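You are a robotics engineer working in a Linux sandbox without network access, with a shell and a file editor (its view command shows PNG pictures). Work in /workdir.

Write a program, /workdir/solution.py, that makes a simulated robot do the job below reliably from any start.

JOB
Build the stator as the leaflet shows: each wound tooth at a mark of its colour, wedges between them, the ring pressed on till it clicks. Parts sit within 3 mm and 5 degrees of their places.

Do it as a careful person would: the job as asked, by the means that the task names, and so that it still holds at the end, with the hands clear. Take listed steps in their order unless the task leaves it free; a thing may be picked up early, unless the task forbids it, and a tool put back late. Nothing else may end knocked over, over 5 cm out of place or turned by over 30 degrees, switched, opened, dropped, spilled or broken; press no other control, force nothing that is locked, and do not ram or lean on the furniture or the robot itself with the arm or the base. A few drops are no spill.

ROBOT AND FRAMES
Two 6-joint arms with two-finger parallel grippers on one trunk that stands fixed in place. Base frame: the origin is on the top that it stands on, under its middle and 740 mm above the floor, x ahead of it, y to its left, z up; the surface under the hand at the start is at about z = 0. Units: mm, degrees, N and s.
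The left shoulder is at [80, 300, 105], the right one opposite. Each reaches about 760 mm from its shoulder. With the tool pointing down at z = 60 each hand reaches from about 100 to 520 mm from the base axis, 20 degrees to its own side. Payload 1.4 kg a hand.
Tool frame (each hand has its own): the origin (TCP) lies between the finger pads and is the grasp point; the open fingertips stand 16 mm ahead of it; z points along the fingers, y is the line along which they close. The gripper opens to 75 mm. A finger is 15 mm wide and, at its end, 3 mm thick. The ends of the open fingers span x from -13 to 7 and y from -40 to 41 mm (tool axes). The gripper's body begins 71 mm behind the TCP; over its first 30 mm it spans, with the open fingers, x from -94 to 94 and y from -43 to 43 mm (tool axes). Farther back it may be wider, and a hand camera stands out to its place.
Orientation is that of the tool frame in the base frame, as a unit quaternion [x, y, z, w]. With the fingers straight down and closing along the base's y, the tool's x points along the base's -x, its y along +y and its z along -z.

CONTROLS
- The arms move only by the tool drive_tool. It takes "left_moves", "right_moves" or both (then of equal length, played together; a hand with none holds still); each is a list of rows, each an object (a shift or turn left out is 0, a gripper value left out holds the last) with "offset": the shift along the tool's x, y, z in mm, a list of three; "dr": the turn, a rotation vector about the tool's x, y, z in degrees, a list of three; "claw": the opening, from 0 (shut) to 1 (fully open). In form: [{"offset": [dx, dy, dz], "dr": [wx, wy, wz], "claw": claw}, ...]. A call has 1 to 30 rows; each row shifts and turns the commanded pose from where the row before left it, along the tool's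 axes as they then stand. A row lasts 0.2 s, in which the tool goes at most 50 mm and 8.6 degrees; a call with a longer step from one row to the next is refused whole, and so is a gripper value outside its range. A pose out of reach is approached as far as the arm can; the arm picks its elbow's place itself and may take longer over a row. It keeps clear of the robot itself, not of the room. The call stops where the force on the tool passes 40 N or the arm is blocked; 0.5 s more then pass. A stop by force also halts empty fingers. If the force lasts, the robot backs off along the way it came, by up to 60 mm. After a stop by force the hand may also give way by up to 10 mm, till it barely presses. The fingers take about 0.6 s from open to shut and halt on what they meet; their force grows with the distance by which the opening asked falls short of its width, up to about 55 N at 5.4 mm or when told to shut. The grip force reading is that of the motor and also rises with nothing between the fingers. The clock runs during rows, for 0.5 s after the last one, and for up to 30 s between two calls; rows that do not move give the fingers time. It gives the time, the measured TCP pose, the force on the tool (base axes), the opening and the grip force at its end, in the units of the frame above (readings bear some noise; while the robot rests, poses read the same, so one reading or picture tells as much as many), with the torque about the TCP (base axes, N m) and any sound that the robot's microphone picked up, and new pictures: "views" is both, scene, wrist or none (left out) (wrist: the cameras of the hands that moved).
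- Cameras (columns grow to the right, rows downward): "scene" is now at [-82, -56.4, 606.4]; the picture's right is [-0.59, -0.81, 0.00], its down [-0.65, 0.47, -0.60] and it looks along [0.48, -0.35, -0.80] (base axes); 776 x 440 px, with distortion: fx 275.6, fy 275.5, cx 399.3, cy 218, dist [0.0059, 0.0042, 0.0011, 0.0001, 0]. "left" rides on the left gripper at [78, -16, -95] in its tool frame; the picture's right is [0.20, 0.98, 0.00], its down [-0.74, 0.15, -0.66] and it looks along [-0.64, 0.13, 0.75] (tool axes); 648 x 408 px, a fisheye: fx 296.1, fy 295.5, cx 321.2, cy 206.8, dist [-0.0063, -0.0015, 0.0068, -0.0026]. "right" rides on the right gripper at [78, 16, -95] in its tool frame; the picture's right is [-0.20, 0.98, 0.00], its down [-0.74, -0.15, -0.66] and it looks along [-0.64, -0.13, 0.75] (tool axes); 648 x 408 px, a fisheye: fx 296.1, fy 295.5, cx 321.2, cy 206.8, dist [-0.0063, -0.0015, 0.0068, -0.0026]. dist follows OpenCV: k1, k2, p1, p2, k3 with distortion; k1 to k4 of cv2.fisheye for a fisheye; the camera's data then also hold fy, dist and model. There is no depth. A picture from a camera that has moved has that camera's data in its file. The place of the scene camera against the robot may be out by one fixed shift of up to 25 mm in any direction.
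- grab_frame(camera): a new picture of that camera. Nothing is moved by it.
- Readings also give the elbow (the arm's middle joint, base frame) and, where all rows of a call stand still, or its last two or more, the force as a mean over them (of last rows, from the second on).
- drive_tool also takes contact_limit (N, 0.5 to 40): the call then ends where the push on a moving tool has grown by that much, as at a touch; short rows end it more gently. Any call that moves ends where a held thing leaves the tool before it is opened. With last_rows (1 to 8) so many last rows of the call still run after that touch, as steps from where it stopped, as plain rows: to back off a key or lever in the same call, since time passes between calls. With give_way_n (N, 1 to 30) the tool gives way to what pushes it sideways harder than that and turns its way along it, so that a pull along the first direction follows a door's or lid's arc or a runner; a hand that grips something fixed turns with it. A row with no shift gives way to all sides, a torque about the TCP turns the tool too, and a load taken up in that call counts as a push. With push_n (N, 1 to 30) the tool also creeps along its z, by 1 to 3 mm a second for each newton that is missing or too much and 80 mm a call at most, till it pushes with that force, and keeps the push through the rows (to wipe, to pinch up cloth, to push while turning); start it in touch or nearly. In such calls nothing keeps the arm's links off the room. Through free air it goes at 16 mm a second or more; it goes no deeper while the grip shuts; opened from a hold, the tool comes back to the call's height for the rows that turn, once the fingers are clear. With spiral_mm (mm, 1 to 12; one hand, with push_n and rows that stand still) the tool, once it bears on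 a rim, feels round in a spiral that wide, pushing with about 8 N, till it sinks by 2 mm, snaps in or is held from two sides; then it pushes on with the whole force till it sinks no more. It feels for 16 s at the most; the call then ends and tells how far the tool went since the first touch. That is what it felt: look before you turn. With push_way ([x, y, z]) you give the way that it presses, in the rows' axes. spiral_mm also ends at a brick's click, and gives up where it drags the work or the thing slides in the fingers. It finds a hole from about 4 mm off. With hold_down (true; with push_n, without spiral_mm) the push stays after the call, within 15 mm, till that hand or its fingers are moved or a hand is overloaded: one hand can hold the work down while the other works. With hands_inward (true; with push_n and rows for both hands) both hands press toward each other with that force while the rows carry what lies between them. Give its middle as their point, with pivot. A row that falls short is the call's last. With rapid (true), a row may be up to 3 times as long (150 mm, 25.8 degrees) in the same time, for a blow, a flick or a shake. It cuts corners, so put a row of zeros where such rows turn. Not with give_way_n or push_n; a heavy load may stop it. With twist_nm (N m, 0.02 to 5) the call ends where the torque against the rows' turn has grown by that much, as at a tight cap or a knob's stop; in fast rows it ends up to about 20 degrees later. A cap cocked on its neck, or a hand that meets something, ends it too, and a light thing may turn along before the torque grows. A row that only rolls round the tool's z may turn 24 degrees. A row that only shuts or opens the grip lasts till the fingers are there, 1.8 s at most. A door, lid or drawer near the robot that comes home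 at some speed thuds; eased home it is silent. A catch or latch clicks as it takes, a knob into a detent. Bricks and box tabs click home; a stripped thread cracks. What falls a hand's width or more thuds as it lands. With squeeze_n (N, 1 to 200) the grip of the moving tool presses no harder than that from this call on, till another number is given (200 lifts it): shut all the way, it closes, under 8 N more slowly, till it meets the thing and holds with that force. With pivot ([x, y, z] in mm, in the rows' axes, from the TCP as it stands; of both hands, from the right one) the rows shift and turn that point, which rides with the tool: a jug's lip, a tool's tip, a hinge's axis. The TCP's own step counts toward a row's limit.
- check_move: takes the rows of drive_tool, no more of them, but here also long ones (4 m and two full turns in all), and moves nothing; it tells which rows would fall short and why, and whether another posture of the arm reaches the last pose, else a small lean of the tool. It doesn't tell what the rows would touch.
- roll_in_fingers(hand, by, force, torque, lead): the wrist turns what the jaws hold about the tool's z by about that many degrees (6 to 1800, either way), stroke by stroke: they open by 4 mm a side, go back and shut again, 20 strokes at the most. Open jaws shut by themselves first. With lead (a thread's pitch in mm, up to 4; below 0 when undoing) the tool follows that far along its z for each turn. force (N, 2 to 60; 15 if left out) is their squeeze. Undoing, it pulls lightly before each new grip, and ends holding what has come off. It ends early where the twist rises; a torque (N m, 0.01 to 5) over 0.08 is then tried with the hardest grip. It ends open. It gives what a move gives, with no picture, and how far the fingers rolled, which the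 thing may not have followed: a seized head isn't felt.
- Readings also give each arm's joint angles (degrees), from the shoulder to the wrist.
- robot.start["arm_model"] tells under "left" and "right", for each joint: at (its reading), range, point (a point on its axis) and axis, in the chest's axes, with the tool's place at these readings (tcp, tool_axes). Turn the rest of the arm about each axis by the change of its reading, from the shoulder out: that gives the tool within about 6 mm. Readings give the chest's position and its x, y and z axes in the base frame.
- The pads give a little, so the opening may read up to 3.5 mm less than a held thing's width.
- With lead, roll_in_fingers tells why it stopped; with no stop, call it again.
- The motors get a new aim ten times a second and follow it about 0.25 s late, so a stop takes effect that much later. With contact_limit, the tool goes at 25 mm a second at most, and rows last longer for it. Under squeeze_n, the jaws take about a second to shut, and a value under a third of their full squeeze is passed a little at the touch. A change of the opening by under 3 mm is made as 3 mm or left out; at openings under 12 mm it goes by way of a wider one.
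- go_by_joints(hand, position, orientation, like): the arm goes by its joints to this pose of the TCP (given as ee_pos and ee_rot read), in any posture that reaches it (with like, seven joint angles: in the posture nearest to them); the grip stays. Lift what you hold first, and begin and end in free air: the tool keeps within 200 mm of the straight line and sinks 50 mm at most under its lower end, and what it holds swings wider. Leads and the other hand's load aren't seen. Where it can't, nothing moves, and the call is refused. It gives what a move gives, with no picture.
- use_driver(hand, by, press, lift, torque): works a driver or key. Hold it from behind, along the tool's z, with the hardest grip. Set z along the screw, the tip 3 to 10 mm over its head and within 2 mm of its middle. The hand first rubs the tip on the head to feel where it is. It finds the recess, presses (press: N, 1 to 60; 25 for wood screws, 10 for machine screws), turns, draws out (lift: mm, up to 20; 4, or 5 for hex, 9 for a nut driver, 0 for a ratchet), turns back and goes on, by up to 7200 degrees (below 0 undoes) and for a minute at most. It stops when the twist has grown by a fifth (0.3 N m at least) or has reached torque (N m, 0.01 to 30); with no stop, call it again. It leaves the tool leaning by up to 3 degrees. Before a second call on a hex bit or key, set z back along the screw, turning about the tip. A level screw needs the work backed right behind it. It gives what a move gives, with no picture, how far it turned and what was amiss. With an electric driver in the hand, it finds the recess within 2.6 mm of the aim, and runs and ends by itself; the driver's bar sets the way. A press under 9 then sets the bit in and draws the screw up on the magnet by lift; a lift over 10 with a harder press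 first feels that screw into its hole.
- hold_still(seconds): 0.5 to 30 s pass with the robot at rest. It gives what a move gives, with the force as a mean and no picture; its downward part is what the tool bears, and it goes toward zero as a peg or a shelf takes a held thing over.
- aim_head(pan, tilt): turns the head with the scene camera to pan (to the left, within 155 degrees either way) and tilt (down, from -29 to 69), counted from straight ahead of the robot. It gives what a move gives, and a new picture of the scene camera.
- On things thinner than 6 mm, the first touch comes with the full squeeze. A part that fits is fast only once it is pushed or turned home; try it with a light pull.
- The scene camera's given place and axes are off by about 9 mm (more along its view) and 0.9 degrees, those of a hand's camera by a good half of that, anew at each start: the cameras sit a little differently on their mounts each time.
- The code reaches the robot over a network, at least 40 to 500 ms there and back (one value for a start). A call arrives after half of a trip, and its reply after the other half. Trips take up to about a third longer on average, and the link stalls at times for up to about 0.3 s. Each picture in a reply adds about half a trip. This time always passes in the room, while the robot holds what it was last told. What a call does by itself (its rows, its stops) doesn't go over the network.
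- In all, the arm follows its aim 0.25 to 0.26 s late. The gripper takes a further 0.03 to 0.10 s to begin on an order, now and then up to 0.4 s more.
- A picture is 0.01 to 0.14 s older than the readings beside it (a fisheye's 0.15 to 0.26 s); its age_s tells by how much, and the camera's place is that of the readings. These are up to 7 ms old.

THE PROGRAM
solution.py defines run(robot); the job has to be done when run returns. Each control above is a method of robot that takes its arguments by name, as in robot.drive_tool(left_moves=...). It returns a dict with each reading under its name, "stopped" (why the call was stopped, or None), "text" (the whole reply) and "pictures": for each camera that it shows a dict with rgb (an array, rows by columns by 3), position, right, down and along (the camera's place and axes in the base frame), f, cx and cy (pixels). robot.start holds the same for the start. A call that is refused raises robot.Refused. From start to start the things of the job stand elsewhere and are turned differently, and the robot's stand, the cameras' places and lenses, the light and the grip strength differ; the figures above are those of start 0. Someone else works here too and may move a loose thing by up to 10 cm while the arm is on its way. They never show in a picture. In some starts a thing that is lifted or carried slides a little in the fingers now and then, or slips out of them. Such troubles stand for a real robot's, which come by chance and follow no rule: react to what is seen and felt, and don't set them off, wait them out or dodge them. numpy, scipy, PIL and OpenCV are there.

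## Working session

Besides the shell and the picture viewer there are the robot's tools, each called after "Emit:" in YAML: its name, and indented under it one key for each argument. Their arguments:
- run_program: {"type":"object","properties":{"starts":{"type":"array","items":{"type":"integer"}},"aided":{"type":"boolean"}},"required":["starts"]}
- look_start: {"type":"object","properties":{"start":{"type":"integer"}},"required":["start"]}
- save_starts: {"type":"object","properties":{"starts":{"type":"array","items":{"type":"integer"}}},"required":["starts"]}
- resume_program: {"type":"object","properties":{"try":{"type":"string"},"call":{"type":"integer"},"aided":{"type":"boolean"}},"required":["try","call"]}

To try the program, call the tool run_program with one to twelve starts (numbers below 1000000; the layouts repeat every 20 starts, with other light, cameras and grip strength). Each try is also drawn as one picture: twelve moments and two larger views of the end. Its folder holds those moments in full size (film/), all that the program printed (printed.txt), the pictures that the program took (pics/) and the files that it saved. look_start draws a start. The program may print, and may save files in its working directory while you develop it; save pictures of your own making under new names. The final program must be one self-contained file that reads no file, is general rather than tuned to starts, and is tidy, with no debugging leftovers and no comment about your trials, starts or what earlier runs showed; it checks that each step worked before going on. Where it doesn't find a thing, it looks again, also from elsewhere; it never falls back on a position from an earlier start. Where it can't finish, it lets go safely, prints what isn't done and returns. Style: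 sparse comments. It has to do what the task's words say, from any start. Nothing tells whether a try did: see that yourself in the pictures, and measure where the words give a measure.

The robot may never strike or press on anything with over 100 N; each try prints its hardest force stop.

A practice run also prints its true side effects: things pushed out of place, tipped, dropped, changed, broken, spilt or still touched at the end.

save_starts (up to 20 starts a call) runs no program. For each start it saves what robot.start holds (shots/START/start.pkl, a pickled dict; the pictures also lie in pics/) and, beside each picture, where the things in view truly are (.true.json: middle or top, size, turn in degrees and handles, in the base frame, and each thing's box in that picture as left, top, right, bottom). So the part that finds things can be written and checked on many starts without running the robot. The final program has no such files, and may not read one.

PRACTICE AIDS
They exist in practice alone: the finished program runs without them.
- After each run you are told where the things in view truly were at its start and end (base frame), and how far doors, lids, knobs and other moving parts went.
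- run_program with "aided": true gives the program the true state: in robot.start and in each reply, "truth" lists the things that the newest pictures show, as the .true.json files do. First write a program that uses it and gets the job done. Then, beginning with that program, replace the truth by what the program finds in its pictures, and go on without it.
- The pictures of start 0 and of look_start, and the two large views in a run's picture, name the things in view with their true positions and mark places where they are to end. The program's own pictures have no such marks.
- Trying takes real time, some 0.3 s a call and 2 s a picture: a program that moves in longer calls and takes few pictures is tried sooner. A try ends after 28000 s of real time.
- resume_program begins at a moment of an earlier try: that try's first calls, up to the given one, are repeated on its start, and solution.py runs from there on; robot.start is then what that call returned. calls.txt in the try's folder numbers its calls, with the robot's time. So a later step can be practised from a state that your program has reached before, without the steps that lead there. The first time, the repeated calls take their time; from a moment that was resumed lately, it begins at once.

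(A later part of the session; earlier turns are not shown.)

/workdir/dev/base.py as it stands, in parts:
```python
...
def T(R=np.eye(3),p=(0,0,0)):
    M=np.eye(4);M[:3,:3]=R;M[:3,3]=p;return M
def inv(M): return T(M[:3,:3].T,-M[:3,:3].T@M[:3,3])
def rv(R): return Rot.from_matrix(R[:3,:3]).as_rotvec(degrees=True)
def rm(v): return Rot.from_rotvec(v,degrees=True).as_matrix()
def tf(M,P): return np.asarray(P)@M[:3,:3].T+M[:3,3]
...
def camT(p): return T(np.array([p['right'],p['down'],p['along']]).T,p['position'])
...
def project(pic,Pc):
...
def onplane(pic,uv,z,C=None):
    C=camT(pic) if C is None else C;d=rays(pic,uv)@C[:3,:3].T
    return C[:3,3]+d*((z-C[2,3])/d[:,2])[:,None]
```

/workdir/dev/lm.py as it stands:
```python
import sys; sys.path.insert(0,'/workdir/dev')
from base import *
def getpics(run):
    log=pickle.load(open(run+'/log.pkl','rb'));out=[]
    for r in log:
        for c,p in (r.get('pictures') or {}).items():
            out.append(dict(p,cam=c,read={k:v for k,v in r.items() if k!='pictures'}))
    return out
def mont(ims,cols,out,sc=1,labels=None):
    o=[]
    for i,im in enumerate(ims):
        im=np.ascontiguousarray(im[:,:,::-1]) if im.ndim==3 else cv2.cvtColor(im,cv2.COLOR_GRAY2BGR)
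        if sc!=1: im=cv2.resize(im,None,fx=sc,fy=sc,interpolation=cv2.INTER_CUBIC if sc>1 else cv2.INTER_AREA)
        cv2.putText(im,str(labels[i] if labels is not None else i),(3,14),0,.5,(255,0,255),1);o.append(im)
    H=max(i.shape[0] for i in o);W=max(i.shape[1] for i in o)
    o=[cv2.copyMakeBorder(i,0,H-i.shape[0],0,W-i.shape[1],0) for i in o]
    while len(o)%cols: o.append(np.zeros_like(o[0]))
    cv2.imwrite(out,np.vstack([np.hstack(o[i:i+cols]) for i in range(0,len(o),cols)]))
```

View /workdir/dev/a.png

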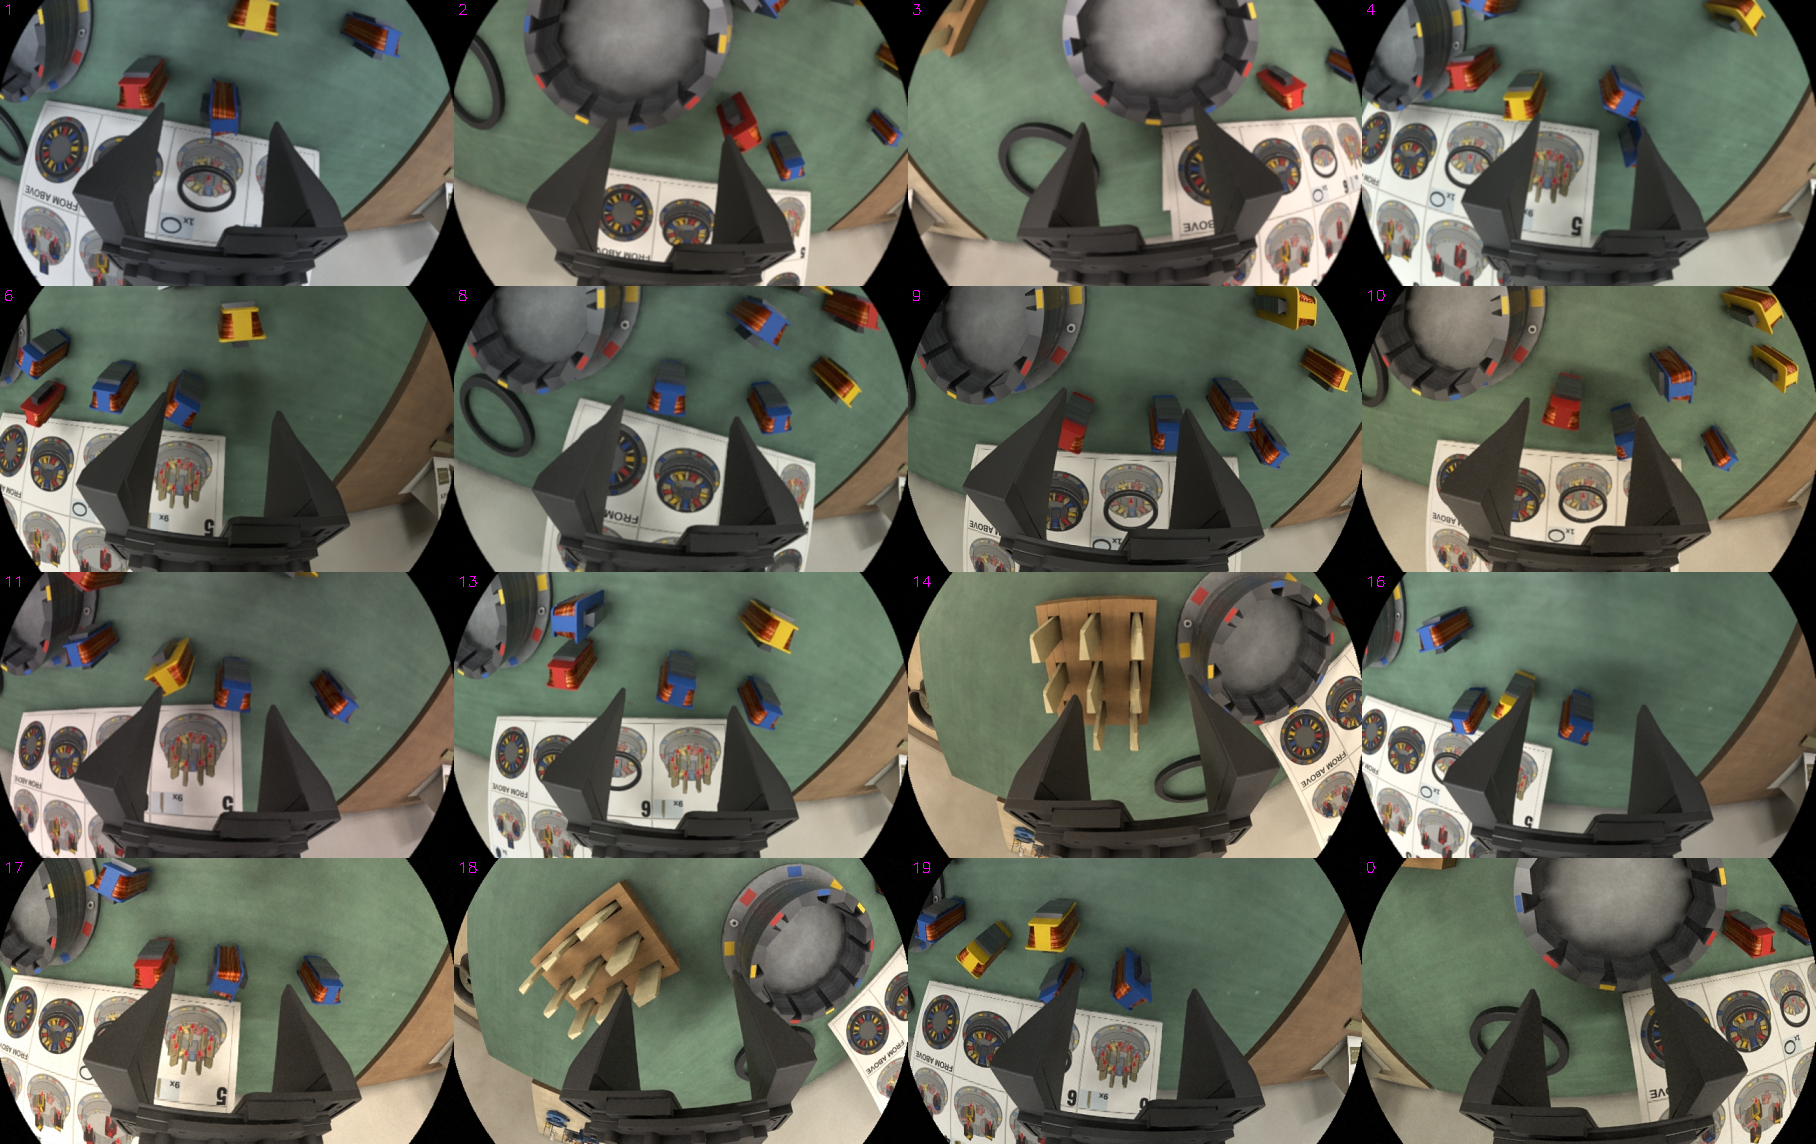

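```bash
cd /workdir; python3 - <<'E'
import sys; sys.path.insert(0,'/workdir/dev')
from lm import *
pics=[]
for s in range(20):
    d=pickle.load(open(f'/workdir/shots/{s}/start.pkl','rb'))
    pics+= [d['pictures'][c]['rgb'] for c in ('left','right')]
pics+=[p['rgb'] for p in getpics('/workdir/runs/005_start16') if p['cam']!='scene']
N=700
H=np.zeros((N,N));S=np.zeros((N,N,3));ms=[]
for im in pics:
    f=cv2.GaussianBlur(im.astype(np.float32),(0,0),1.0)
    L=np.log(f+6);a=L[...,0]-L[...,1];b=L[...,2]-L[...,1]
    gr=(a<-.1)&(a>-.6)&(b<0.05)&(b>-.45)&(f[...,1]>40)
    m=np.array([np.median(a[gr]),np.median(b[gr])]);ms.append([*m,np.median(f[...,1][gr])])
    a=a-m[0]-.3;b=b-m[1]-.17
    flat=(cv2.morphologyEx(a,cv2.MORPH_GRADIENT,np.ones((3,3)))<.12)&(cv2.morphologyEx(b,cv2.MORPH_GRADIENT,np.ones((3,3)))<.12)&(f.max(2)>25)
    i=((a[flat]+1.2)*200).astype(int).clip(0,N-1);j=((b[flat]+2.2)*200).astype(int).clip(0,N-1)
    np.add.at(H,(j,i),1);np.add.at(S,(j,i),im[flat])
ms=np.array(ms);print(ms[:40].mean(0),ms[:40].std(0),ms.min(0),ms.max(0))
C=S/(H[...,None]+1e-9);C=C/(C.max(2,keepdims=True)+1e-9)*255*np.clip(np.log(H+1)/4.5,0,1)[...,None]
C=C.astype(np.uint8)
for v in np.arange(-2,2.3,.5):
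    cv2.putText(C,f'{v}',(int((v+1.2)*200),695),0,.4,(255,255,255));cv2.putText(C,f'{v}',(0,int((v+2.2)*200)),0,.4,(255,255,255))
    C[:,min(N-1,max(0,int((v+1.2)*200)))]//=2;C[::6,min(N-1,max(0,int((v+1.2)*200)))]=120;C[min(N-1,int((v+2.2)*200)),::6]=120
cv2.imwrite('/workdir/dev/a.png',C[:,:,::-1])
E
```

```text
[ -0.17  -0.19 113.66] [ 0.03  0.04 13.19] [-0.23 -0.26 81.96] [ -0.11  -0.07 150.12]
```

View /workdir/dev/a.png

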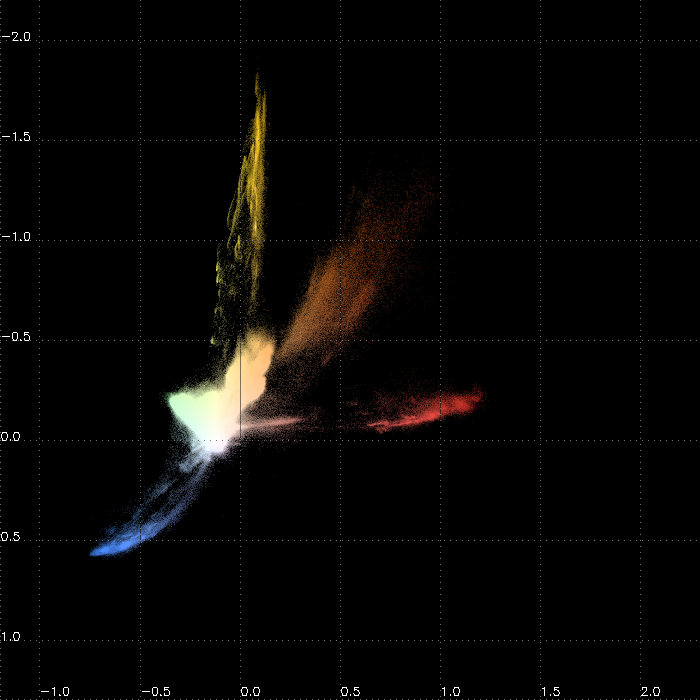

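```bash
cd /workdir; python3 - <<'E'
import sys; sys.path.insert(0,'/workdir/dev')
from lm import *
P=getpics('/workdir/runs/005_start16')
g=lambda im:(255*(im/255.)**.75).astype(np.uint8)
mont([g(P[28]['rgb'][0:270,170:420]),g(P[27]['rgb'][0:230,140:440]),g(P[31]['rgb'][30:300,160:460])],3,'/workdir/dev/a.png',2.2)
E
```

```text
(no output)
```

View /workdir/dev/a.png

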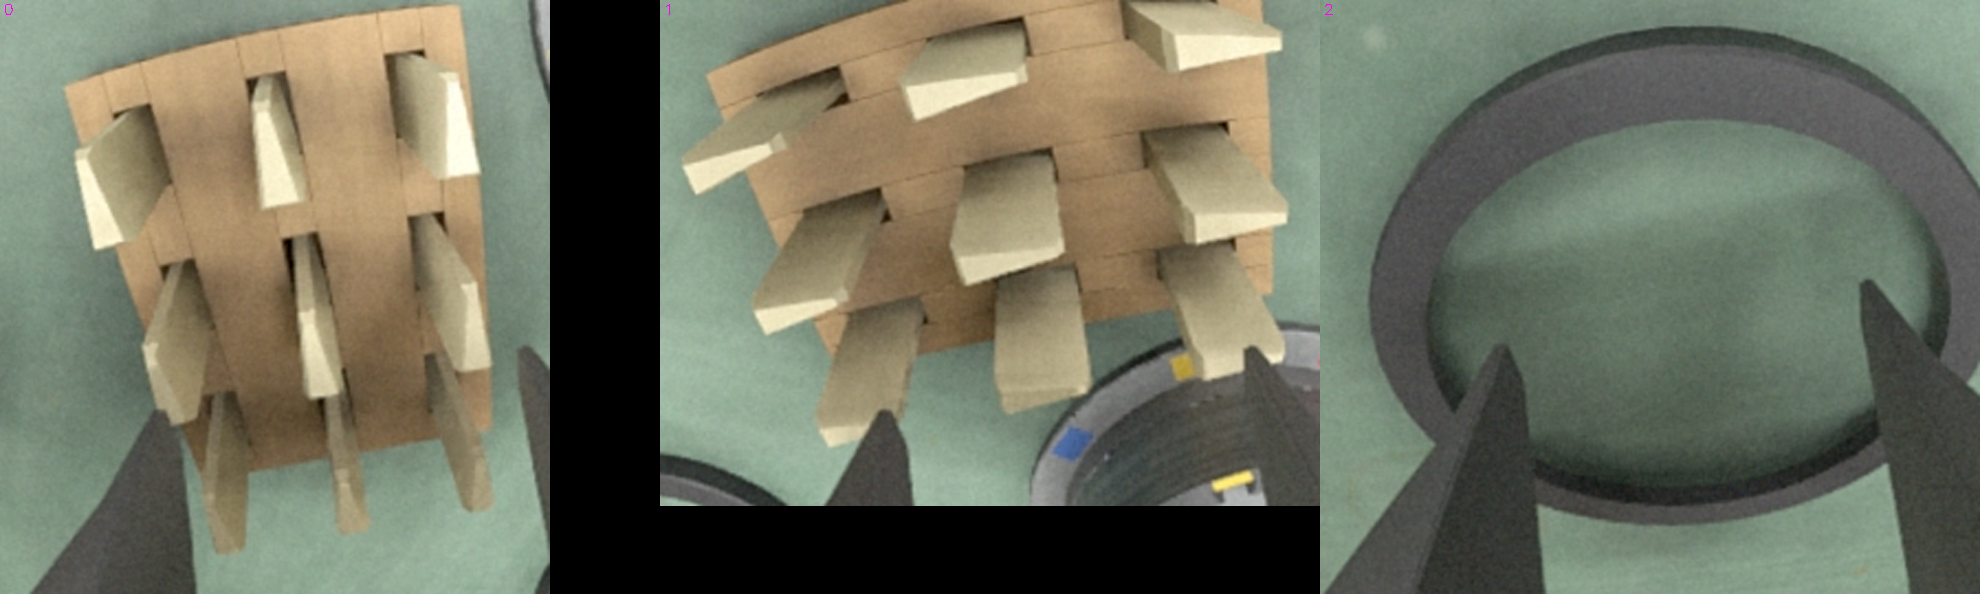

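```bash
cd /workdir; cat > dev/vis.py <<'E'
from lm import *
from scipy.spatial import ConvexHull
NONE,RED,YELLOW,BLUE,CREAM,WOOD,COPPER,GREY,MAT,DARK,HAND=range(11)
class Shape:
    def __init__(s,solids,spacing=2.0):
        planes,s.first,s.mat,pts,tan,ref=[],[],[],[],[],[];off=0
        for V,m in solids:
            V=np.asarray(V,float);h=ConvexHull(V)
            s.first.append(len(planes));s.mat.append(m)
            planes+=list(np.unique(h.equations.round(4),axis=0))
            for i,nb in enumerate(h.neighbors):
                for k,j in enumerate(nb):
                    if j>i and h.equations[i,:3]@h.equations[j,:3]<0.9995:
                        a,b=np.delete(h.simplices[i],k);L=np.linalg.norm(V[b]-V[a]);n=int(round(L/spacing+.1))
                        for t in (np.arange(n)+.5)/max(n,1):
                            pts.append(V[a]+t*(V[b]-V[a]));tan.append((V[b]-V[a])/L);ref.append((a+off,b+off,t))
            off+=len(V)
        s.planes=np.array(planes,np.float32);s.mat=np.array(s.mat);s.pts=np.array(pts);s.tan=np.array(tan);s.ref=np.array(ref)
        s.V=np.vstack([v for v,_ in solids]);s.mid=(s.V.min(0)+s.V.max(0))/2;s.rad=np.linalg.norm(s.V-s.mid,axis=1).max()
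def cast(D,bodies):
    depth=np.full(len(D),np.inf);mat=np.zeros(len(D),int);who=np.full(len(D),-1)
    for k,(sh,M) in enumerate(bodies):
        c=tf(M,sh.mid);i=np.flatnonzero(c@c-np.maximum(D@c,0)**2<sh.rad**2)
        if not len(i): continue
        den=(D[i]@M[:3,:3]).astype(np.float32)@sh.planes[:,:3].T;den[den==0]=1e-9
        t=-(sh.planes[:,:3]@inv(M)[:3,3].astype(np.float32)+sh.planes[:,3])/den
        a=np.maximum.reduceat(np.where(den<0,t,0),sh.first,1);b=np.minimum.reduceat(np.where(den>0,t,np.inf),sh.first,1)
        a[a>=b]=np.inf;j=a.argmin(1);a=a.min(1);n=a<depth[i]
        depth[i[n]]=a[n];mat[i[n]]=sh.mat[j[n]];who[i[n]]=k
    return depth,mat,who
def unit(v): return v/np.linalg.norm(v,axis=-1,keepdims=True)
class View:
    def __init__(s,pic):
        s.pic=pic;f=pic['rgb'].astype(np.float32);g=cv2.GaussianBlur(f,(0,0),1.0)
        L=np.log(g+6);a=L[...,0]-L[...,1];b=L[...,2]-L[...,1]
        gr=(a<-.08)&(a>-.45)&(b<-.03)&(b>-.45)&(g[...,1]>40)
        s.cast=np.array([np.median(a[gr])+.18,np.median(b[gr])+.16]) if gr.sum()>500 else np.zeros(2)
        s.rgb=f;g=cv2.GaussianBlur(f,(0,0),.7);L=np.log(g+6)
        a=L[...,0]-L[...,1]-s.cast[0];b=L[...,2]-L[...,1]-s.cast[1];s.a,s.b=a.astype(np.float32),b.astype(np.float32)
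        st=lambda x,w:np.clip(.5+x/w,0,1).astype(np.float32)
        v=g.max(2);lit=st(v-22,14)
        s.p={RED:st(a-.45,.25)*st(b+.08+.3*a,.2)*lit,YELLOW:st(-b-.62,.3)*st(-b*.3-a+.05,.2)*lit,BLUE:st(b-a-.4,.3)*st(b-.12,.15)*lit,
             COPPER:st(a-.3,.2)*st(-b-.08-.3*a,.2)*st(a+.3*b-.05,.2),
             CREAM:st(-b-.15,.1)*st(b+.62,.2)*st(a+.07,.08)*st(.18-a,.1)*st(v-55,30),WOOD:st(a-.18,.1)*st(.6-a,.2)*st(-b-.2,.1),
             MAT:st(-a-.09,.1)*st(-b-.06,.1)*lit}
        s.p[GREY]=st(.14-np.hypot(a,b),.12)
        s.p[DARK]=s.p[GREY]*st(95-v,30)
    def sample(s,im,uv): return cv2.remap(im,np.ascontiguousarray(uv[...,0],np.float32),np.ascontiguousarray(uv[...,1],np.float32),cv2.INTER_LINEAR)
    def inside(s,uv,m=4):
        H,W=s.rgb.shape[:2];ok=(uv[...,0]>m)&(uv[...,0]<W-1-m)&(uv[...,1]>m)&(uv[...,1]<H-1-m)
        if s.pic['model']=='fisheye': ok&=np.hypot(uv[...,0]-s.pic['cx'],uv[...,1]-s.pic['cy'])<315-m
        return ok
    def outline(s,sh,M,others,keys,ground=NONE,width=2.0):
        P=tf(M,sh.pts);Tn=sh.tan@M[:3,:3].T;dist=np.linalg.norm(P,axis=1);D=P/dist[:,None];N=np.cross(D,Tn);sn=np.linalg.norm(N,axis=1)
        i=np.flatnonzero(s.inside(project(s.pic,P))&(sn>.25)&(P[:,2]>0));bodies=[(sh,M)]+list(others);N=N/(sn[:,None]+1e-9);f=s.pic['f']
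        d,m,w=(x.reshape(2,-1) for x in cast(unit(np.vstack([D[i]+N[i]*e/f for e in (-.15,.15)])),bodies))
        key=np.isin(m,keys)&(np.abs(d-dist[i])<1.0)
        ok=(m[0]!=m[1])&key.any(0)&(d.min(0)>dist[i]-1.0)&(m!=HAND).all(0);i,m,key=i[ok],m[:,ok],key[:,ok]
        m2=cast(unit(np.vstack([D[i]+N[i]*e/f for e in (-width,width)])),bodies)[1].reshape(2,-1)
        ok=((m2==m)|(~key&(m2!=m[::-1])&(m2!=HAND))).all(0);i,m,key=i[ok],m[:,ok],key[:,ok]
        sg=np.where(key[0],1,-1);mi=np.where(key[0],m[0],m[1]);mo=np.where(key[0],m[1],m[0]);mo[mo==NONE]=ground
        return i,N[i]*sg[:,None]@M[:3,:3],mi,mo
    def edges(s,P,Tn,N,mi,mo,reach):
        uv=project(s.pic,P);t=unit(project(s.pic,P+.1*Tn)-uv);n=t[:,::-1]*[1,-1];n*=np.sign(((project(s.pic,P+.1*N)-uv)*n).sum(1))[:,None]
        K=int(2*reach)+7;off=np.arange(-K,K+1)*.5;G=uv[:,None]+off[None,:,None]*n[:,None]
        prof=lambda im,k:(s.sample(im,G[k]-t[k,None])+s.sample(im,G[k])+s.sample(im,G[k]+t[k,None]))/3
        pi=np.zeros(G.shape[:2],np.float32);po=pi.copy()
        for m in np.unique(mi): pi[mi==m]=prof(s.p[m],mi==m)
        for m in np.unique(mo):
            if m in s.p: po[mo==m]=prof(s.p[m],mo==m)
        ker=np.array([[1,1,1,.5,0,-.5,-1,-1,-1]],np.float32)/3.5
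        step=cv2.filter2D(pi,-1,ker);sc=(step*(1-.5*cv2.filter2D(po,-1,ker)))*np.exp(-.5*(off/(1.2*reach))**2);sc[:,:7]=sc[:,-7:]=0
        j=sc.argmax(1);r=np.arange(len(j));j=j.clip(7,2*K-7);w=np.clip(step[r,j]*2.5-.4,0,1)*s.inside(G[r,j],2)
        C=prof(s.rgb,slice(None))[r[:,None],j[:,None]+np.arange(-6,7)]
        dc=C[:,1:4].mean(1)-C[:,-4:-1].mean(1);y=(C*dc[:,None]).sum(2);g=y[:,:-2]-y[:,2:]
        k=g[:,1:-1].argmax(1)+1;a,b,c=g[r,k-1],g[r,k],g[r,k+1]
        e=off[j]+.5*(k-5+np.clip(.5*(a-c)/np.minimum(a-2*b+c,-1e-6),-.5,.5))
        return uv+e[:,None]*n,n,w
    def fit(s,sh,M,others,keys,prior=None,reaches=(8,5,3,2),ground=NONE):
        """prior: (pose, sigmas[6]) in the shape's axes, mm and degrees."""
        M0,sig=prior if prior is not None else (M,(30,30,30,20,20,20));W0=1/np.array(sig,float)**2
        for it,reach in enumerate(reaches):
            i,N,mi,mo=s.outline(sh,M,others(M) if callable(others) else others,keys,ground)
            if len(i)<8: return None
            X=sh.pts[i];R=M[:3,:3];q,n,w=s.edges(tf(M,X),sh.tan[i]@R.T,N@R.T,mi,mo,reach)
            for k in range(4):
                P=tf(M,X);e=((project(s.pic,P)-q)*n).sum(1)
                g=np.stack([((project(s.pic,P+.01*M[:3,a])-q)*n).sum(1)-e for a in range(3)],1)*100
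                J=np.c_[g,np.radians(np.cross(X,g))];c=max(.5,reach*.6/(k+1));ww=w/(1+(e/c)**2)/max(1.,c)**2
                Dm=inv(M0)@M;x0=np.r_[Dm[:3,3],rv(Dm)];H=J.T@(J*ww[:,None])+np.diag(W0)
                x=-np.linalg.solve(H,J.T@(ww*e)+W0*x0);M=M@T(rm(x[3:]),x[:3])
        e=((project(s.pic,tf(M,X))-q)*n).sum(1);good=w*(np.abs(e)<1)
        return dict(M=M,score=good.sum()/len(i),n=len(i),sd=np.sqrt(np.diag(np.linalg.inv(H))),H=H,i=i,q=q,nrm=n,w=w,e=e,uv=project(s.pic,tf(M,X)))
def draw(v,fits,sc=3,box=None,gamma=.7):
    im=cv2.resize((255*(v.pic['rgb']/255.)**gamma).astype(np.uint8),None,fx=sc,fy=sc,interpolation=cv2.INTER_CUBIC)
    al=[]
    for f in fits:
        if f is None: continue
        al.append(f['uv'])
        for u,w,e in zip(f['uv'],f['w'],f['e']): cv2.circle(im,tuple(np.round((u+.5)*sc-.5).astype(int)),1,(0,255,255) if w>.3 and abs(e)<1 else (255,0,255),-1)
    if box is None: return im
    if isinstance(box,int):
        c=np.vstack(al);c=(c.min(0)+c.max(0))/2;H,W=v.rgb.shape[:2];x=int(np.clip(c[0]-box/2,0,W-box));y=int(np.clip(c[1]-box/2,0,H-box));box=(x,y,x+box,y+box)
    return im[box[1]*sc:box[3]*sc,box[0]*sc:box[2]*sc]
def box(x0,x1,y0,y1,z0,z1): return np.array([[x,y,z] for x in (x0,x1) for y in (y0,y1) for z in (z0,z1)],float)
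def taper(x0,x1,w0,w1,z0,z1): return np.array([[x,s*w,z] for x,w in ((x0,w0),(x1,w1)) for s in (-1,1) for z in (z0,z1)],float)
def rounded(x,w,z0,z1,r,n=3,rz=None):
    a=np.linspace(0,np.pi/2,n+1);rz=rz or r
    return np.array([[x,s*(w-r+r*np.cos(t)),z+u*rz*(np.sin(t)-1)] for s in (-1,1) for z,u in ((z0,-1),(z1,1)) for t in a])
def disc(r,z0,z1,n=36,r1=None): return np.array([[q*np.cos(a),q*np.sin(a),z] for a in np.arange(n)*2*np.pi/n for z,q in ((z0,r),(z1,r1 or r))])
E
python3 - <<'E'
import sys; sys.path.insert(0,'/workdir/dev')
from vis import *
from scipy.optimize import least_squares
P=getpics('/workdir/runs/005_start16')
ims=[]
for k in (1,12,28,18):
    v=View(P[k]);col={RED:(255,0,0),YELLOW:(255,255,0),BLUE:(0,80,255),CREAM:(255,255,255),WOOD:(150,90,40),COPPER:(255,120,0),MAT:(0,110,0),GREY:(70,70,70)}
    ims.append(np.clip(sum(v.p[m][...,None]*np.array(c) for m,c in col.items()),0,255).astype(np.uint8));print(v.cast)
mont(ims,2,'/workdir/dev/a.png')
for k in (1,4,6,7,30):
    v=View(P[k])
    for m in (RED,YELLOW,BLUE):
        n,lab,st,c=cv2.connectedComponentsWithStats((v.p[m]>.5).astype(np.uint8))
        for j in range(1,n):
            w=onplane(P[k],c[j],60)[0]
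            if st[j,4]>25 and np.linalg.norm(w[:2]-[365,-55])<115: print(k,m,c[j],st[j,4],w)
E
```

```text
[-0.01 -0.01]
[-0.    0.01]
[-0. -0.]
[-0.01  0.01]
1 1 [152.4  151.99] 208 [ 401.25 -139.84   60.  ]
1 1 [385.83 227.19] 119 [396.27   3.23  60.  ]
1 2 [456.4  172.52] 136 [342.1  14.7  60. ]
1 2 [212.23 218.06] 98 [435.92 -96.57  60.  ]
1 3 [151.63  44.73] 333 [ 343.34 -150.03   60.  ]
1 3 [482.08  79.05] 258 [293.25 -10.57  60.  ]
1 3 [299.28 243.4 ] 78 [433.63 -38.78  60.  ]
4 1 [476.27 116.94] 213 [397.71   3.72  60.  ]
4 2 [474.37  10.88] 192 [345.22  15.15  60.  ]
4 2 [141.33  43.62] 265 [ 292.82 -119.92   60.  ]
4 2 [330.11 228.34] 123 [434.99 -94.99  60.  ]
4 3 [160.69 153.55] 236 [ 343.35 -150.58   60.  ]
6 1 [174.55 118.03] 174 [ 399.69 -140.78   60.  ]
6 1 [381.81 187.38] 117 [396.24   2.36  60.  ]
6 2 [442.13 134.31] 101 [341.9   13.82  60.  ]
6 2 [227.   181.15] 113 [435.27 -96.52  60.  ]
6 3 [179.08  24.35] 223 [ 342.36 -150.82   60.  ]
6 3 [457.56  49.32] 186 [292.76 -11.89  60.  ]
6 3 [303.83 204.07] 86 [433.27 -39.98  60.  ]
7 1 [418.    41.08] 286 [271.21 -69.69  60.  ]
7 1 [176.49  88.51] 49 [ 332.24 -155.05   60.  ]
7 1 [192.52 151.96] 95 [ 386.   -141.47   60.  ]
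7 1 [371.68 171.8 ] 44 [379.29 -15.58  60.  ]
7 2 [284.17  29.5 ] 380 [ 289.32 -120.15   60.  ]
7 2 [427.41 144.  ] 41 [332.2  -3.2  60. ]
7 3 [445.15  31.92] 260 [260.86 -63.07  60.  ]
7 3 [188.34  94.93] 190 [ 335.55 -149.08   60.  ]
7 3 [456.37  98.01] 129 [288.98 -23.57  60.  ]
7 3 [465.58 163.85] 477 [340.39  53.04  60.  ]
7 3 [401.83 171.11] 35 [370.54   7.39  60.  ]
30 1 [548.64 116.36] 642 [264.68  -3.51  60.  ]
30 1 [483.66  97.47] 116 [271.33 -75.4   60.  ]
30 1 [325.25 175.96] 51 [ 382.06 -146.95   60.  ]
30 2 [406.09  98.48] 113 [ 288.72 -124.77   60.  ]
30 3 [509.83 126.54] 59 [288.14 -30.44  60.  ]
30 3 [336.27 138.2 ] 98 [ 333.53 -153.17   60.  ]
30 3 [512.86 143.32] 65 [304.59  -8.23  60.  ]
30 3 [471.95 179.8 ] 60 [367.06  -3.64  60.  ]
```

View /workdir/dev/a.png

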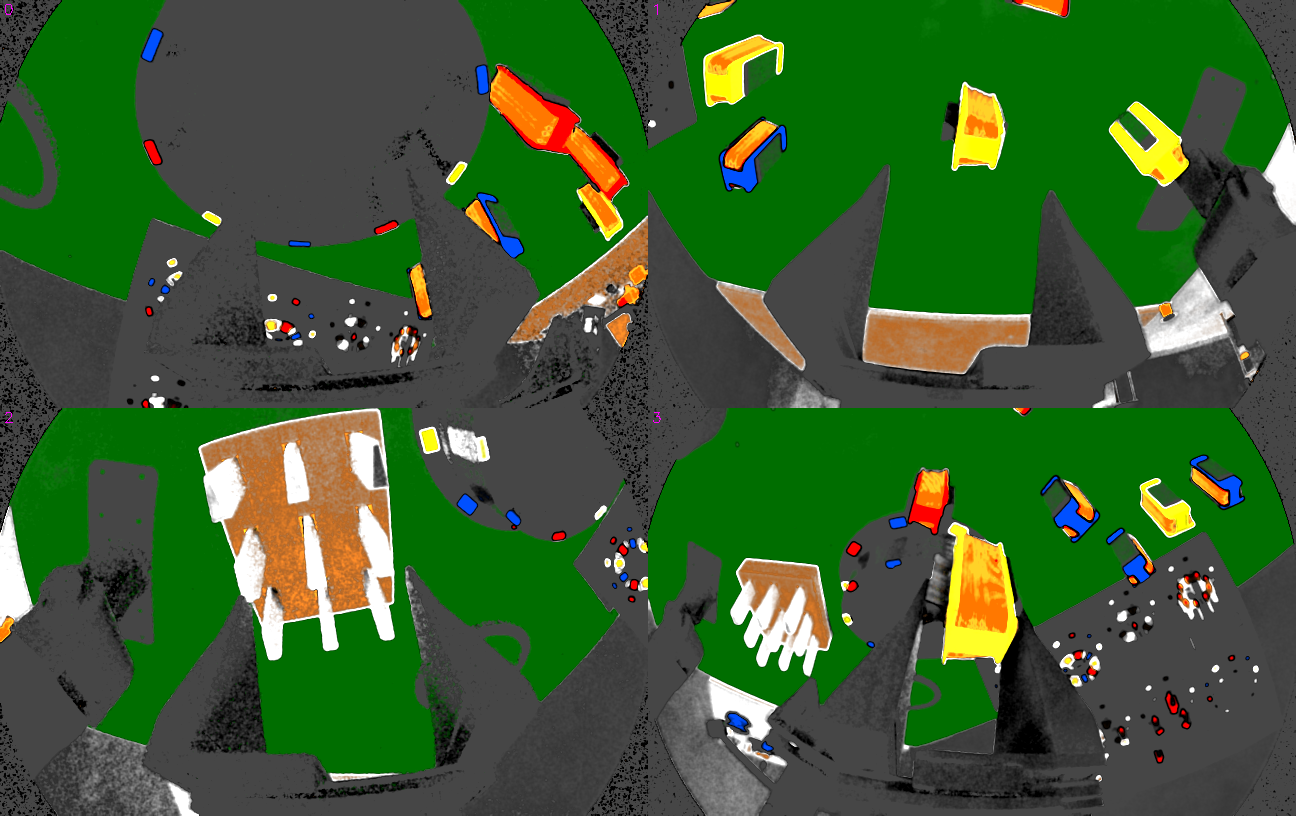

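```bash
cd /workdir; cat > dev/ba.py <<'E'
from vis import *
from scipy.optimize import least_squares
def ba(build,par,free,views,keys,ground=NONE,rounds=4,reaches=(6,3,2),sig=(30,30,30,20,20,20),psd=3.0,tie=None,verbose=True):
    """views: list of dict(v,M,others[,prior])"""
    p0=dict(par)
    for rd in range(rounds):
        sh=Shape(build(par));fits=[]
        for w in views:
            f=w['v'].fit(sh,w['M'],w.get('others',[]),w.get('keys',keys),prior=(w['M'],sig),reaches=reaches if rd<2 else (3,2),ground=w.get('ground',ground));fits.append(f)
            if f: w['M']=f['M']
        ok=[k for k,f in enumerate(fits) if f]
        def res(x):
            p=dict(par);p.update(zip(free,x[:len(free)]));V=np.vstack([v for v,_ in build(p)]);out=[]
            Ms=[]
            for n,k in enumerate(ok):
                f=fits[k];d=x[len(free)+6*n:][:6];M=f['M']@T(rm(d[3:]),d[:3]);a,b,t=sh.ref[f['i']].T;Ms.append(M)
                X=V[a.astype(int)]*(1-t[:,None])+V[b.astype(int)]*t[:,None]
                out.append(((project(views[k]['v'].pic,tf(M,X))-f['q'])*f['nrm']).sum(1)*np.sqrt(f['w']));out.append(d*.02)
            out.append([(p[k]-p0[k])/psd for k in free])
            if tie: out.append(tie([views[k] for k in ok],Ms))
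            return np.concatenate(out)
        s=least_squares(res,np.r_[[par[k] for k in free],np.zeros(6*len(ok))],loss='cauchy',f_scale=1.0 if rd<2 else .5,max_nfev=15)
        par=dict(par);par.update(zip(free,s.x[:len(free)]))
        for n,k in enumerate(ok): d=s.x[len(free)+6*n:][:6];views[k]['M']=fits[k]['M']@T(rm(d[3:]),d[:3])
    sd=np.sqrt(np.diag(np.linalg.inv(s.jac.T@s.jac)))*.4
    print({k:f'{par[k]:.2f}±{e:.2f}' for k,e in zip(free,sd)});print([(round(f['score'],2),f['n']) if f else None for f in fits])
    return par,fits
def tie_static(views,Ms):
    O=[camT(w['v'].pic)@M for w,M in zip(views,Ms)];p=np.array([o[:3,3] for o in O])
    return ((p-p.mean(0))/4).ravel()
E
cat > dev/models0.py <<'E'
from vis import *
HP=dict(rm0=82.5,rm1=88,wm=7,h=54,ro=88,rf=108,hf=6,rb0=92,rb1=103,wb=7,ri=73,floor=6)
def housing(p):
    S=[(disc(p['rf'],0,p['hf'],72),GREY)]
    for k in range(9):
        R=Rz(40*k).T;m=(RED,YELLOW,BLUE)[k%3]
        a=np.radians(np.linspace(-20,20,9));w=p['ri']*np.tan(np.radians(20))
        S.append((np.array([[x,y,z] for x,y in list(zip(p['ro']*np.cos(a),p['ro']*np.sin(a)))+[(p['ri'],-w),(p['ri'],w)] for z in (p['hf'],p['h'])])@R,GREY))
        S.append((box(p['rm0'],p['rm1'],-p['wm'],p['wm'],p['h']-.1,p['h']+.1)@R,m))
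        S.append((box(p['rb0'],p['rb1'],-p['wb'],p['wb'],p['hf']-.1,p['hf']+.1)@R,m))
    return S
E
cat > dev/t.py <<'E'
from ba import *
from models0 import *
P=getpics('/workdir/runs/005_start16')
sh=Shape(housing(HP))
views=[]
for k in (0,1,2,3,4,5,6,7,8,18,27,29,30):
    v=View(P[k]);best=None
    for dx,dy in [(0,0),(6,0),(-6,0),(0,6),(0,-6)]:
        M=inv(camT(P[k]))@T(Rz(57.5),(351+dx,-68+dy,0))
        f=v.fit(sh,M,[],[RED,YELLOW,BLUE],prior=(M,(8,8,8,3,3,3)),reaches=(12,8,5,3))
        if f and (best is None or f['score']>best['score']): best=f
    views.append(dict(v=v,M=best['M']))
views=[w for w in views]
par,fits=ba(housing,HP,['rm0','rm1','wm','h','rb0','rb1','wb'],views,[RED,YELLOW,BLUE],tie=tie_static,psd=10)
par,fits=ba(housing,par,['rm0','rm1','wm','h','rb0','rb1','wb','ro','rf','hf'],views,[RED,YELLOW,BLUE,GREY],ground=MAT,tie=tie_static,psd=10)
for w in views: O=camT(w['v'].pic)@w['M'];print(O[:3,3],rv(O@T(Rz(-57.5))))
mont([draw(views[k]['v'],[fits[k]],2,400) for k in (1,7,11,12)],2,'a.png',.8)
pickle.dump((par,[w['M'] for w in views]),open('h.pkl','wb'))
E
cd dev; time python3 t.py
```

```text
{'rm0': '81.99±0.03', 'rm1': '87.85±0.03', 'wm': '7.32±0.01', 'h': '61.52±0.05', 'rb0': '91.46±0.05', 'rb1': '103.97±0.05', 'wb': '9.31±0.03'}
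[(np.float32(0.96), 187), (np.float32(0.9), 252), (np.float32(0.99), 216), (np.float32(0.76), 231), (np.float32(0.69), 241), (np.float32(0.81), 222), (np.float32(0.89), 278), (np.float32(0.83), 405), (np.float32(0.81), 438), (np.float32(0.47), 663), (np.float32(0.63), 589), (np.float32(0.57), 587), (np.float32(0.81), 508)]
{'rm0': '80.48±0.44', 'rm1': '86.51±0.48', 'wm': '7.19±0.04', 'h': '63.53±0.36', 'rb0': '89.74±0.49', 'rb1': '102.13±0.56', 'wb': '9.15±0.06', 'ro': '86.97±0.48', 'rf': '104.25±0.57', 'hf': '8.96±0.10'}
[(np.float32(0.95), 269), (np.float32(0.87), 351), (np.float32(0.93), 309), (np.float32(0.85), 312), (np.float32(0.83), 322), (np.float32(0.85), 321), (np.float32(0.93), 356), (np.float32(0.77), 569), (np.float32(0.76), 679), (np.float32(0.43), 837), (np.float32(0.55), 785), (np.float32(0.54), 807), (np.float32(0.7), 732)]
[354.53 -67.89  -0.25] [-3.23  1.34  1.39]
[355.07 -68.7   -1.73] [-3.3   1.35  1.53]
[354.74 -72.16   0.09] [-3.5   0.98  1.68]
[356.43 -75.6   -2.44] [-3.51  0.67  1.71]
[356.43 -68.43  -3.84] [-2.91  1.89  1.27]
[355.73 -72.1   -8.56] [-3.02  2.23  1.17]
[354.6  -70.07  -1.89] [-3.3   1.38  1.62]
[354.95 -70.39 -11.66] [-2.68  2.    0.78]
[361.94 -69.77   5.08] [-1.08 -0.45  2.39]
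[358.61 -73.62   2.5 ] [-1.64  0.32  2.37]
[355.26 -71.52 -16.08] [-3.27  2.12  1.69]
[357.96 -76.32 -16.6 ] [-3.47  1.32  1.78]
[357.72 -70.36 -15.48] [-2.4   2.38  0.63]
real	0m26.160s
user	0m47.833s
sys	0m1.500s
```

View /workdir/dev/a.png

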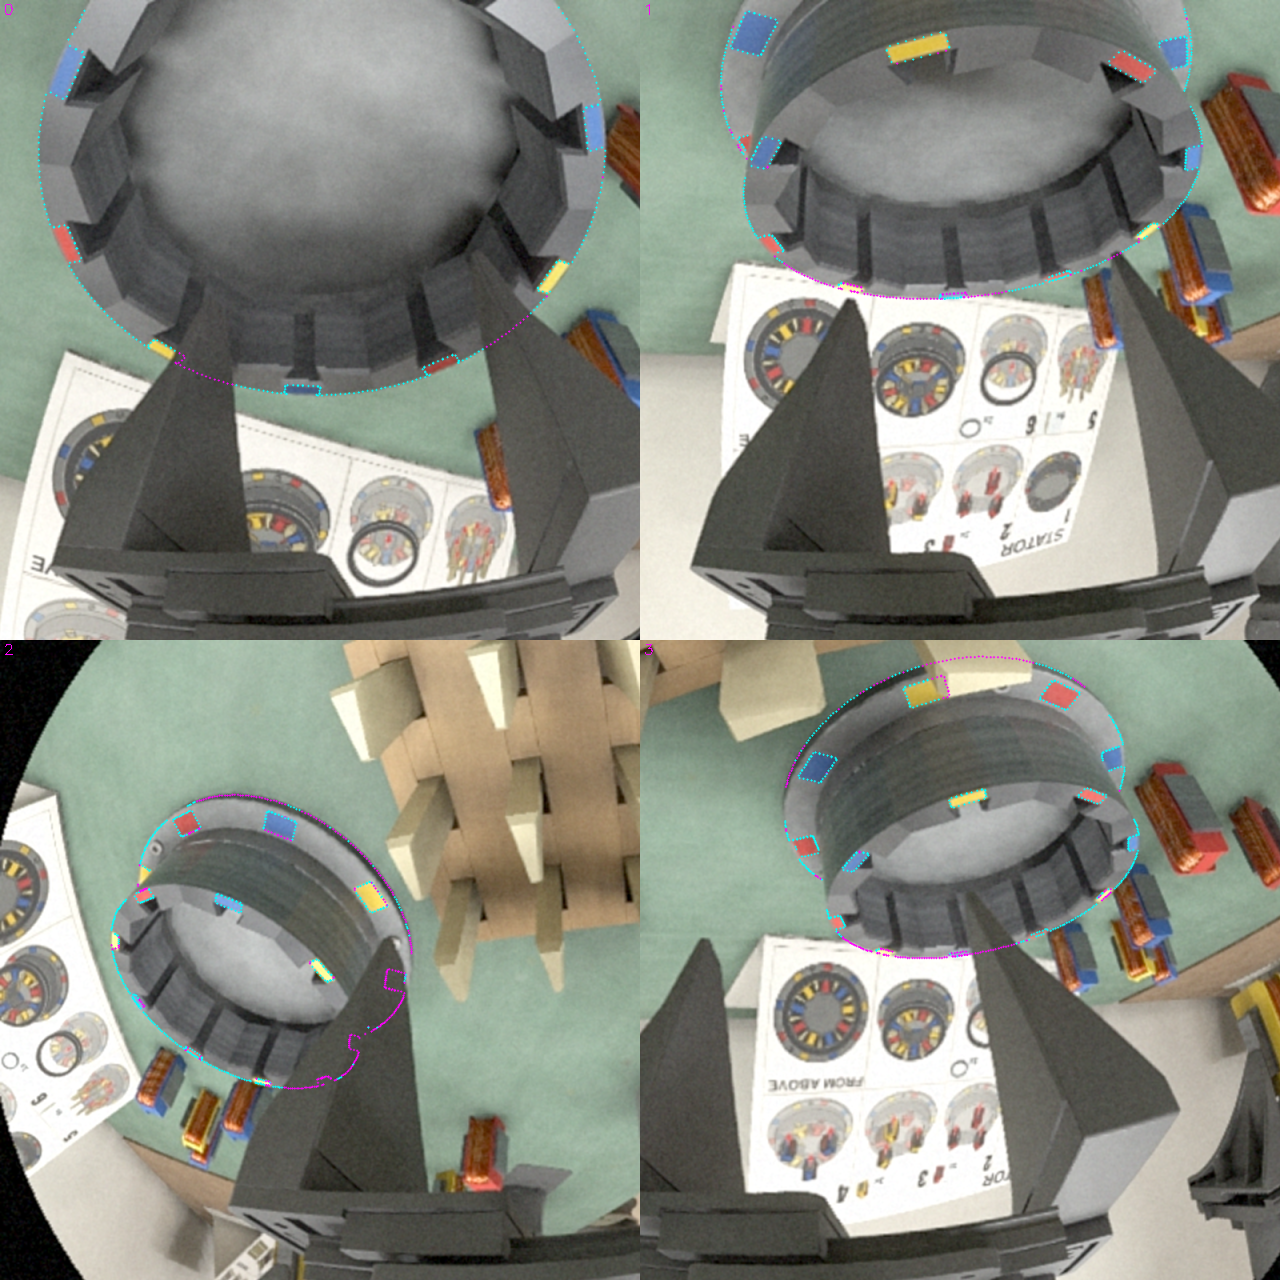

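```bash
cd /workdir; cat >> dev/models0.py <<'E'
TP=dict(H=68,s0=-19.5,f0=-16,f1=-13.5,b0=7,b1=9.5,d1=19.5,ws0=12,ws1=13,wf=13.5,wb=19,wt=8,wc0=12,wc1=17.5,zc=1.,rc=8,rz=8,r=4,z0=9,z1=59,wd0=4,wd1=7.5)
def tooth(p,m):
    H=p['H']
    return [(np.vstack([rounded(p['f0'],p['wf'],0,H,p['r']),rounded(p['f1'],p['wf'],0,H,p['r'])]),m),
      (np.vstack([rounded(p['b0'],p['wb'],0,H,p['r']),rounded(p['b1'],p['wb'],0,H,p['r'])]),m),
      (box(p['f1'],p['b0'],-p['wt'],p['wt'],0,H),m),
      (np.vstack([rounded(p['f1'],p['wc0'],p['zc'],H-p['zc'],p['rc'],4,p['rz']),rounded(p['b0'],p['wc1'],p['zc'],H-p['zc'],p['rc'],4,p['rz'])]),COPPER),
      (taper(p['s0'],p['f0'],p['ws0'],p['ws1'],p['z0'],p['z1']),GREY),(taper(p['b1'],p['d1'],p['wd0'],p['wd1'],p['z0'],p['z1']),GREY)]
E
cat > dev/t.py <<'E'
from ba import *
from models0 import *
P=getpics('/workdir/runs/005_start16');Q=getpics('/workdir/runs/003_start16')
truth={t['name'][0]+str(i):t for i,t in enumerate(P[0]['read']['truth']) if 'tooth' in t['name']}
cm={'r':RED,'y':YELLOW,'b':BLUE}
views=[]
def add(pic,name,M=None):
    v=View(pic);t=truth[name];m=cm[name[0]]
    v.p[RED]=v.p[m]
    sh=Shape(tooth(TP,RED));best=None
    M0=inv(camT(pic))@T(Rz(t['yaw']),(*t['centre'][:2],0)) if M is None else M
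    u=project(pic,tf(M0,[0,0,34]))
    if not v.inside(u,30) or np.linalg.norm(tf(M0,[0,0,34]))>235: return
    for d in [(0,0),(6,0),(-6,0),(0,6),(0,-6),(9,9),(-9,9),(9,-9),(-9,-9)]:
        M=T(p=(*d,0))@M0
        f=v.fit(sh,M,[],[RED],prior=(M,(8,8,8,3,3,3)),reaches=(12,8,5,3))
        if f and (best is None or f['score']>best['score']): best=f
    if best and best['score']>.55: views.append(dict(v=v,M=best['M']))
for pic in [P[k] for k in (0,1,2,3,8,9,10,11,12,13,14)]+[Q[k] for k in (2,3,4,5,6,7)]:
    for n in truth: add(pic,n)
for k in (8,9):
    truth['r6b']=truth['r6'];add(Q[k],'r6' if k==8 else 'r3')
print(len(views))
pickle.dump([(w['v'].pic,w['M'],[m for m in (YELLOW,BLUE,RED) if w['v'].p[m] is w['v'].p[RED]][0]) for w in views],open('tv.pkl','wb'))
b=lambda p:tooth(p,RED)
par,fits=ba(b,TP,['f0','f1','b0','wf','wb','wt','r','z0','z1','wd0','ws1','wc0','wc1','zc'],views,[RED])
par,fits=ba(b,par,['s0','d1','ws0','wd1','f0','f1','b0','wf','wb','wt','r','z0','z1','wd0','ws1','wc0','wc1','zc','rc','rz'],views,[RED,GREY],ground=MAT)
o=np.argsort([-f['n'] /np.linalg.norm(f['M'][:3,3]) for f in fits])
mont([draw(views[k]['v'],[fits[k]],3,170) for k in o[:8]],4,'a.png',.9)
pickle.dump(par,open('t.pkl','wb'))
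E
cd dev; export OMP_NUM_THREADS=1; time python3 t.py | sed 's/np.float32//g'
```

```text
14
{'f0': '-14.50±0.09', 'f1': '-12.61±0.08', 'b0': '7.47±0.05', 'wf': '13.36±0.05', 'wb': '18.21±0.04', 'wt': '7.03±0.04', 'r': '3.77±0.10', 'z0': '9.06±1.20', 'z1': '54.00±0.07', 'wd0': '4.00±1.20', 'ws1': '10.73±0.09', 'wc0': '12.65±0.11', 'wc1': '17.62±0.07', 'zc': '1.37±0.08'}
[((0.69), 189), ((0.6), 193), ((0.83), 219), ((0.85), 196), ((0.92), 137), ((0.96), 129), ((0.91), 138), ((0.95), 129), ((0.92), 137), ((0.74), 192), ((0.85), 185), ((0.85), 191), ((0.74), 192), ((0.98), 128)]
{'s0': '-18.32±0.10', 'd1': '19.44±0.05', 'ws0': '13.84±0.07', 'wd1': '6.98±0.04', 'f0': '-14.56±0.09', 'f1': '-12.54±0.08', 'b0': '7.42±0.04', 'wf': '13.27±0.05', 'wb': '18.18±0.04', 'wt': '7.06±0.04', 'r': '3.70±0.09', 'z0': '12.89±0.14', 'z1': '54.25±0.07', 'wd0': '3.30±0.18', 'ws1': '8.11±0.23', 'wc0': '13.01±0.11', 'wc1': '17.66±0.07', 'zc': '-0.17±0.27', 'rc': '11.96±0.76', 'rz': '9.76±0.49'}
[((0.57), 226), ((0.51), 298), ((0.71), 314), ((0.82), 225), ((0.66), 240), ((0.72), 203), ((0.63), 227), ((0.73), 203), ((0.59), 226), ((0.79), 222), ((0.76), 243), ((0.68), 260), ((0.76), 220), ((0.7), 204)]
real	0m22.712s
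user	0m22.009s
sys	0m0.634s
```

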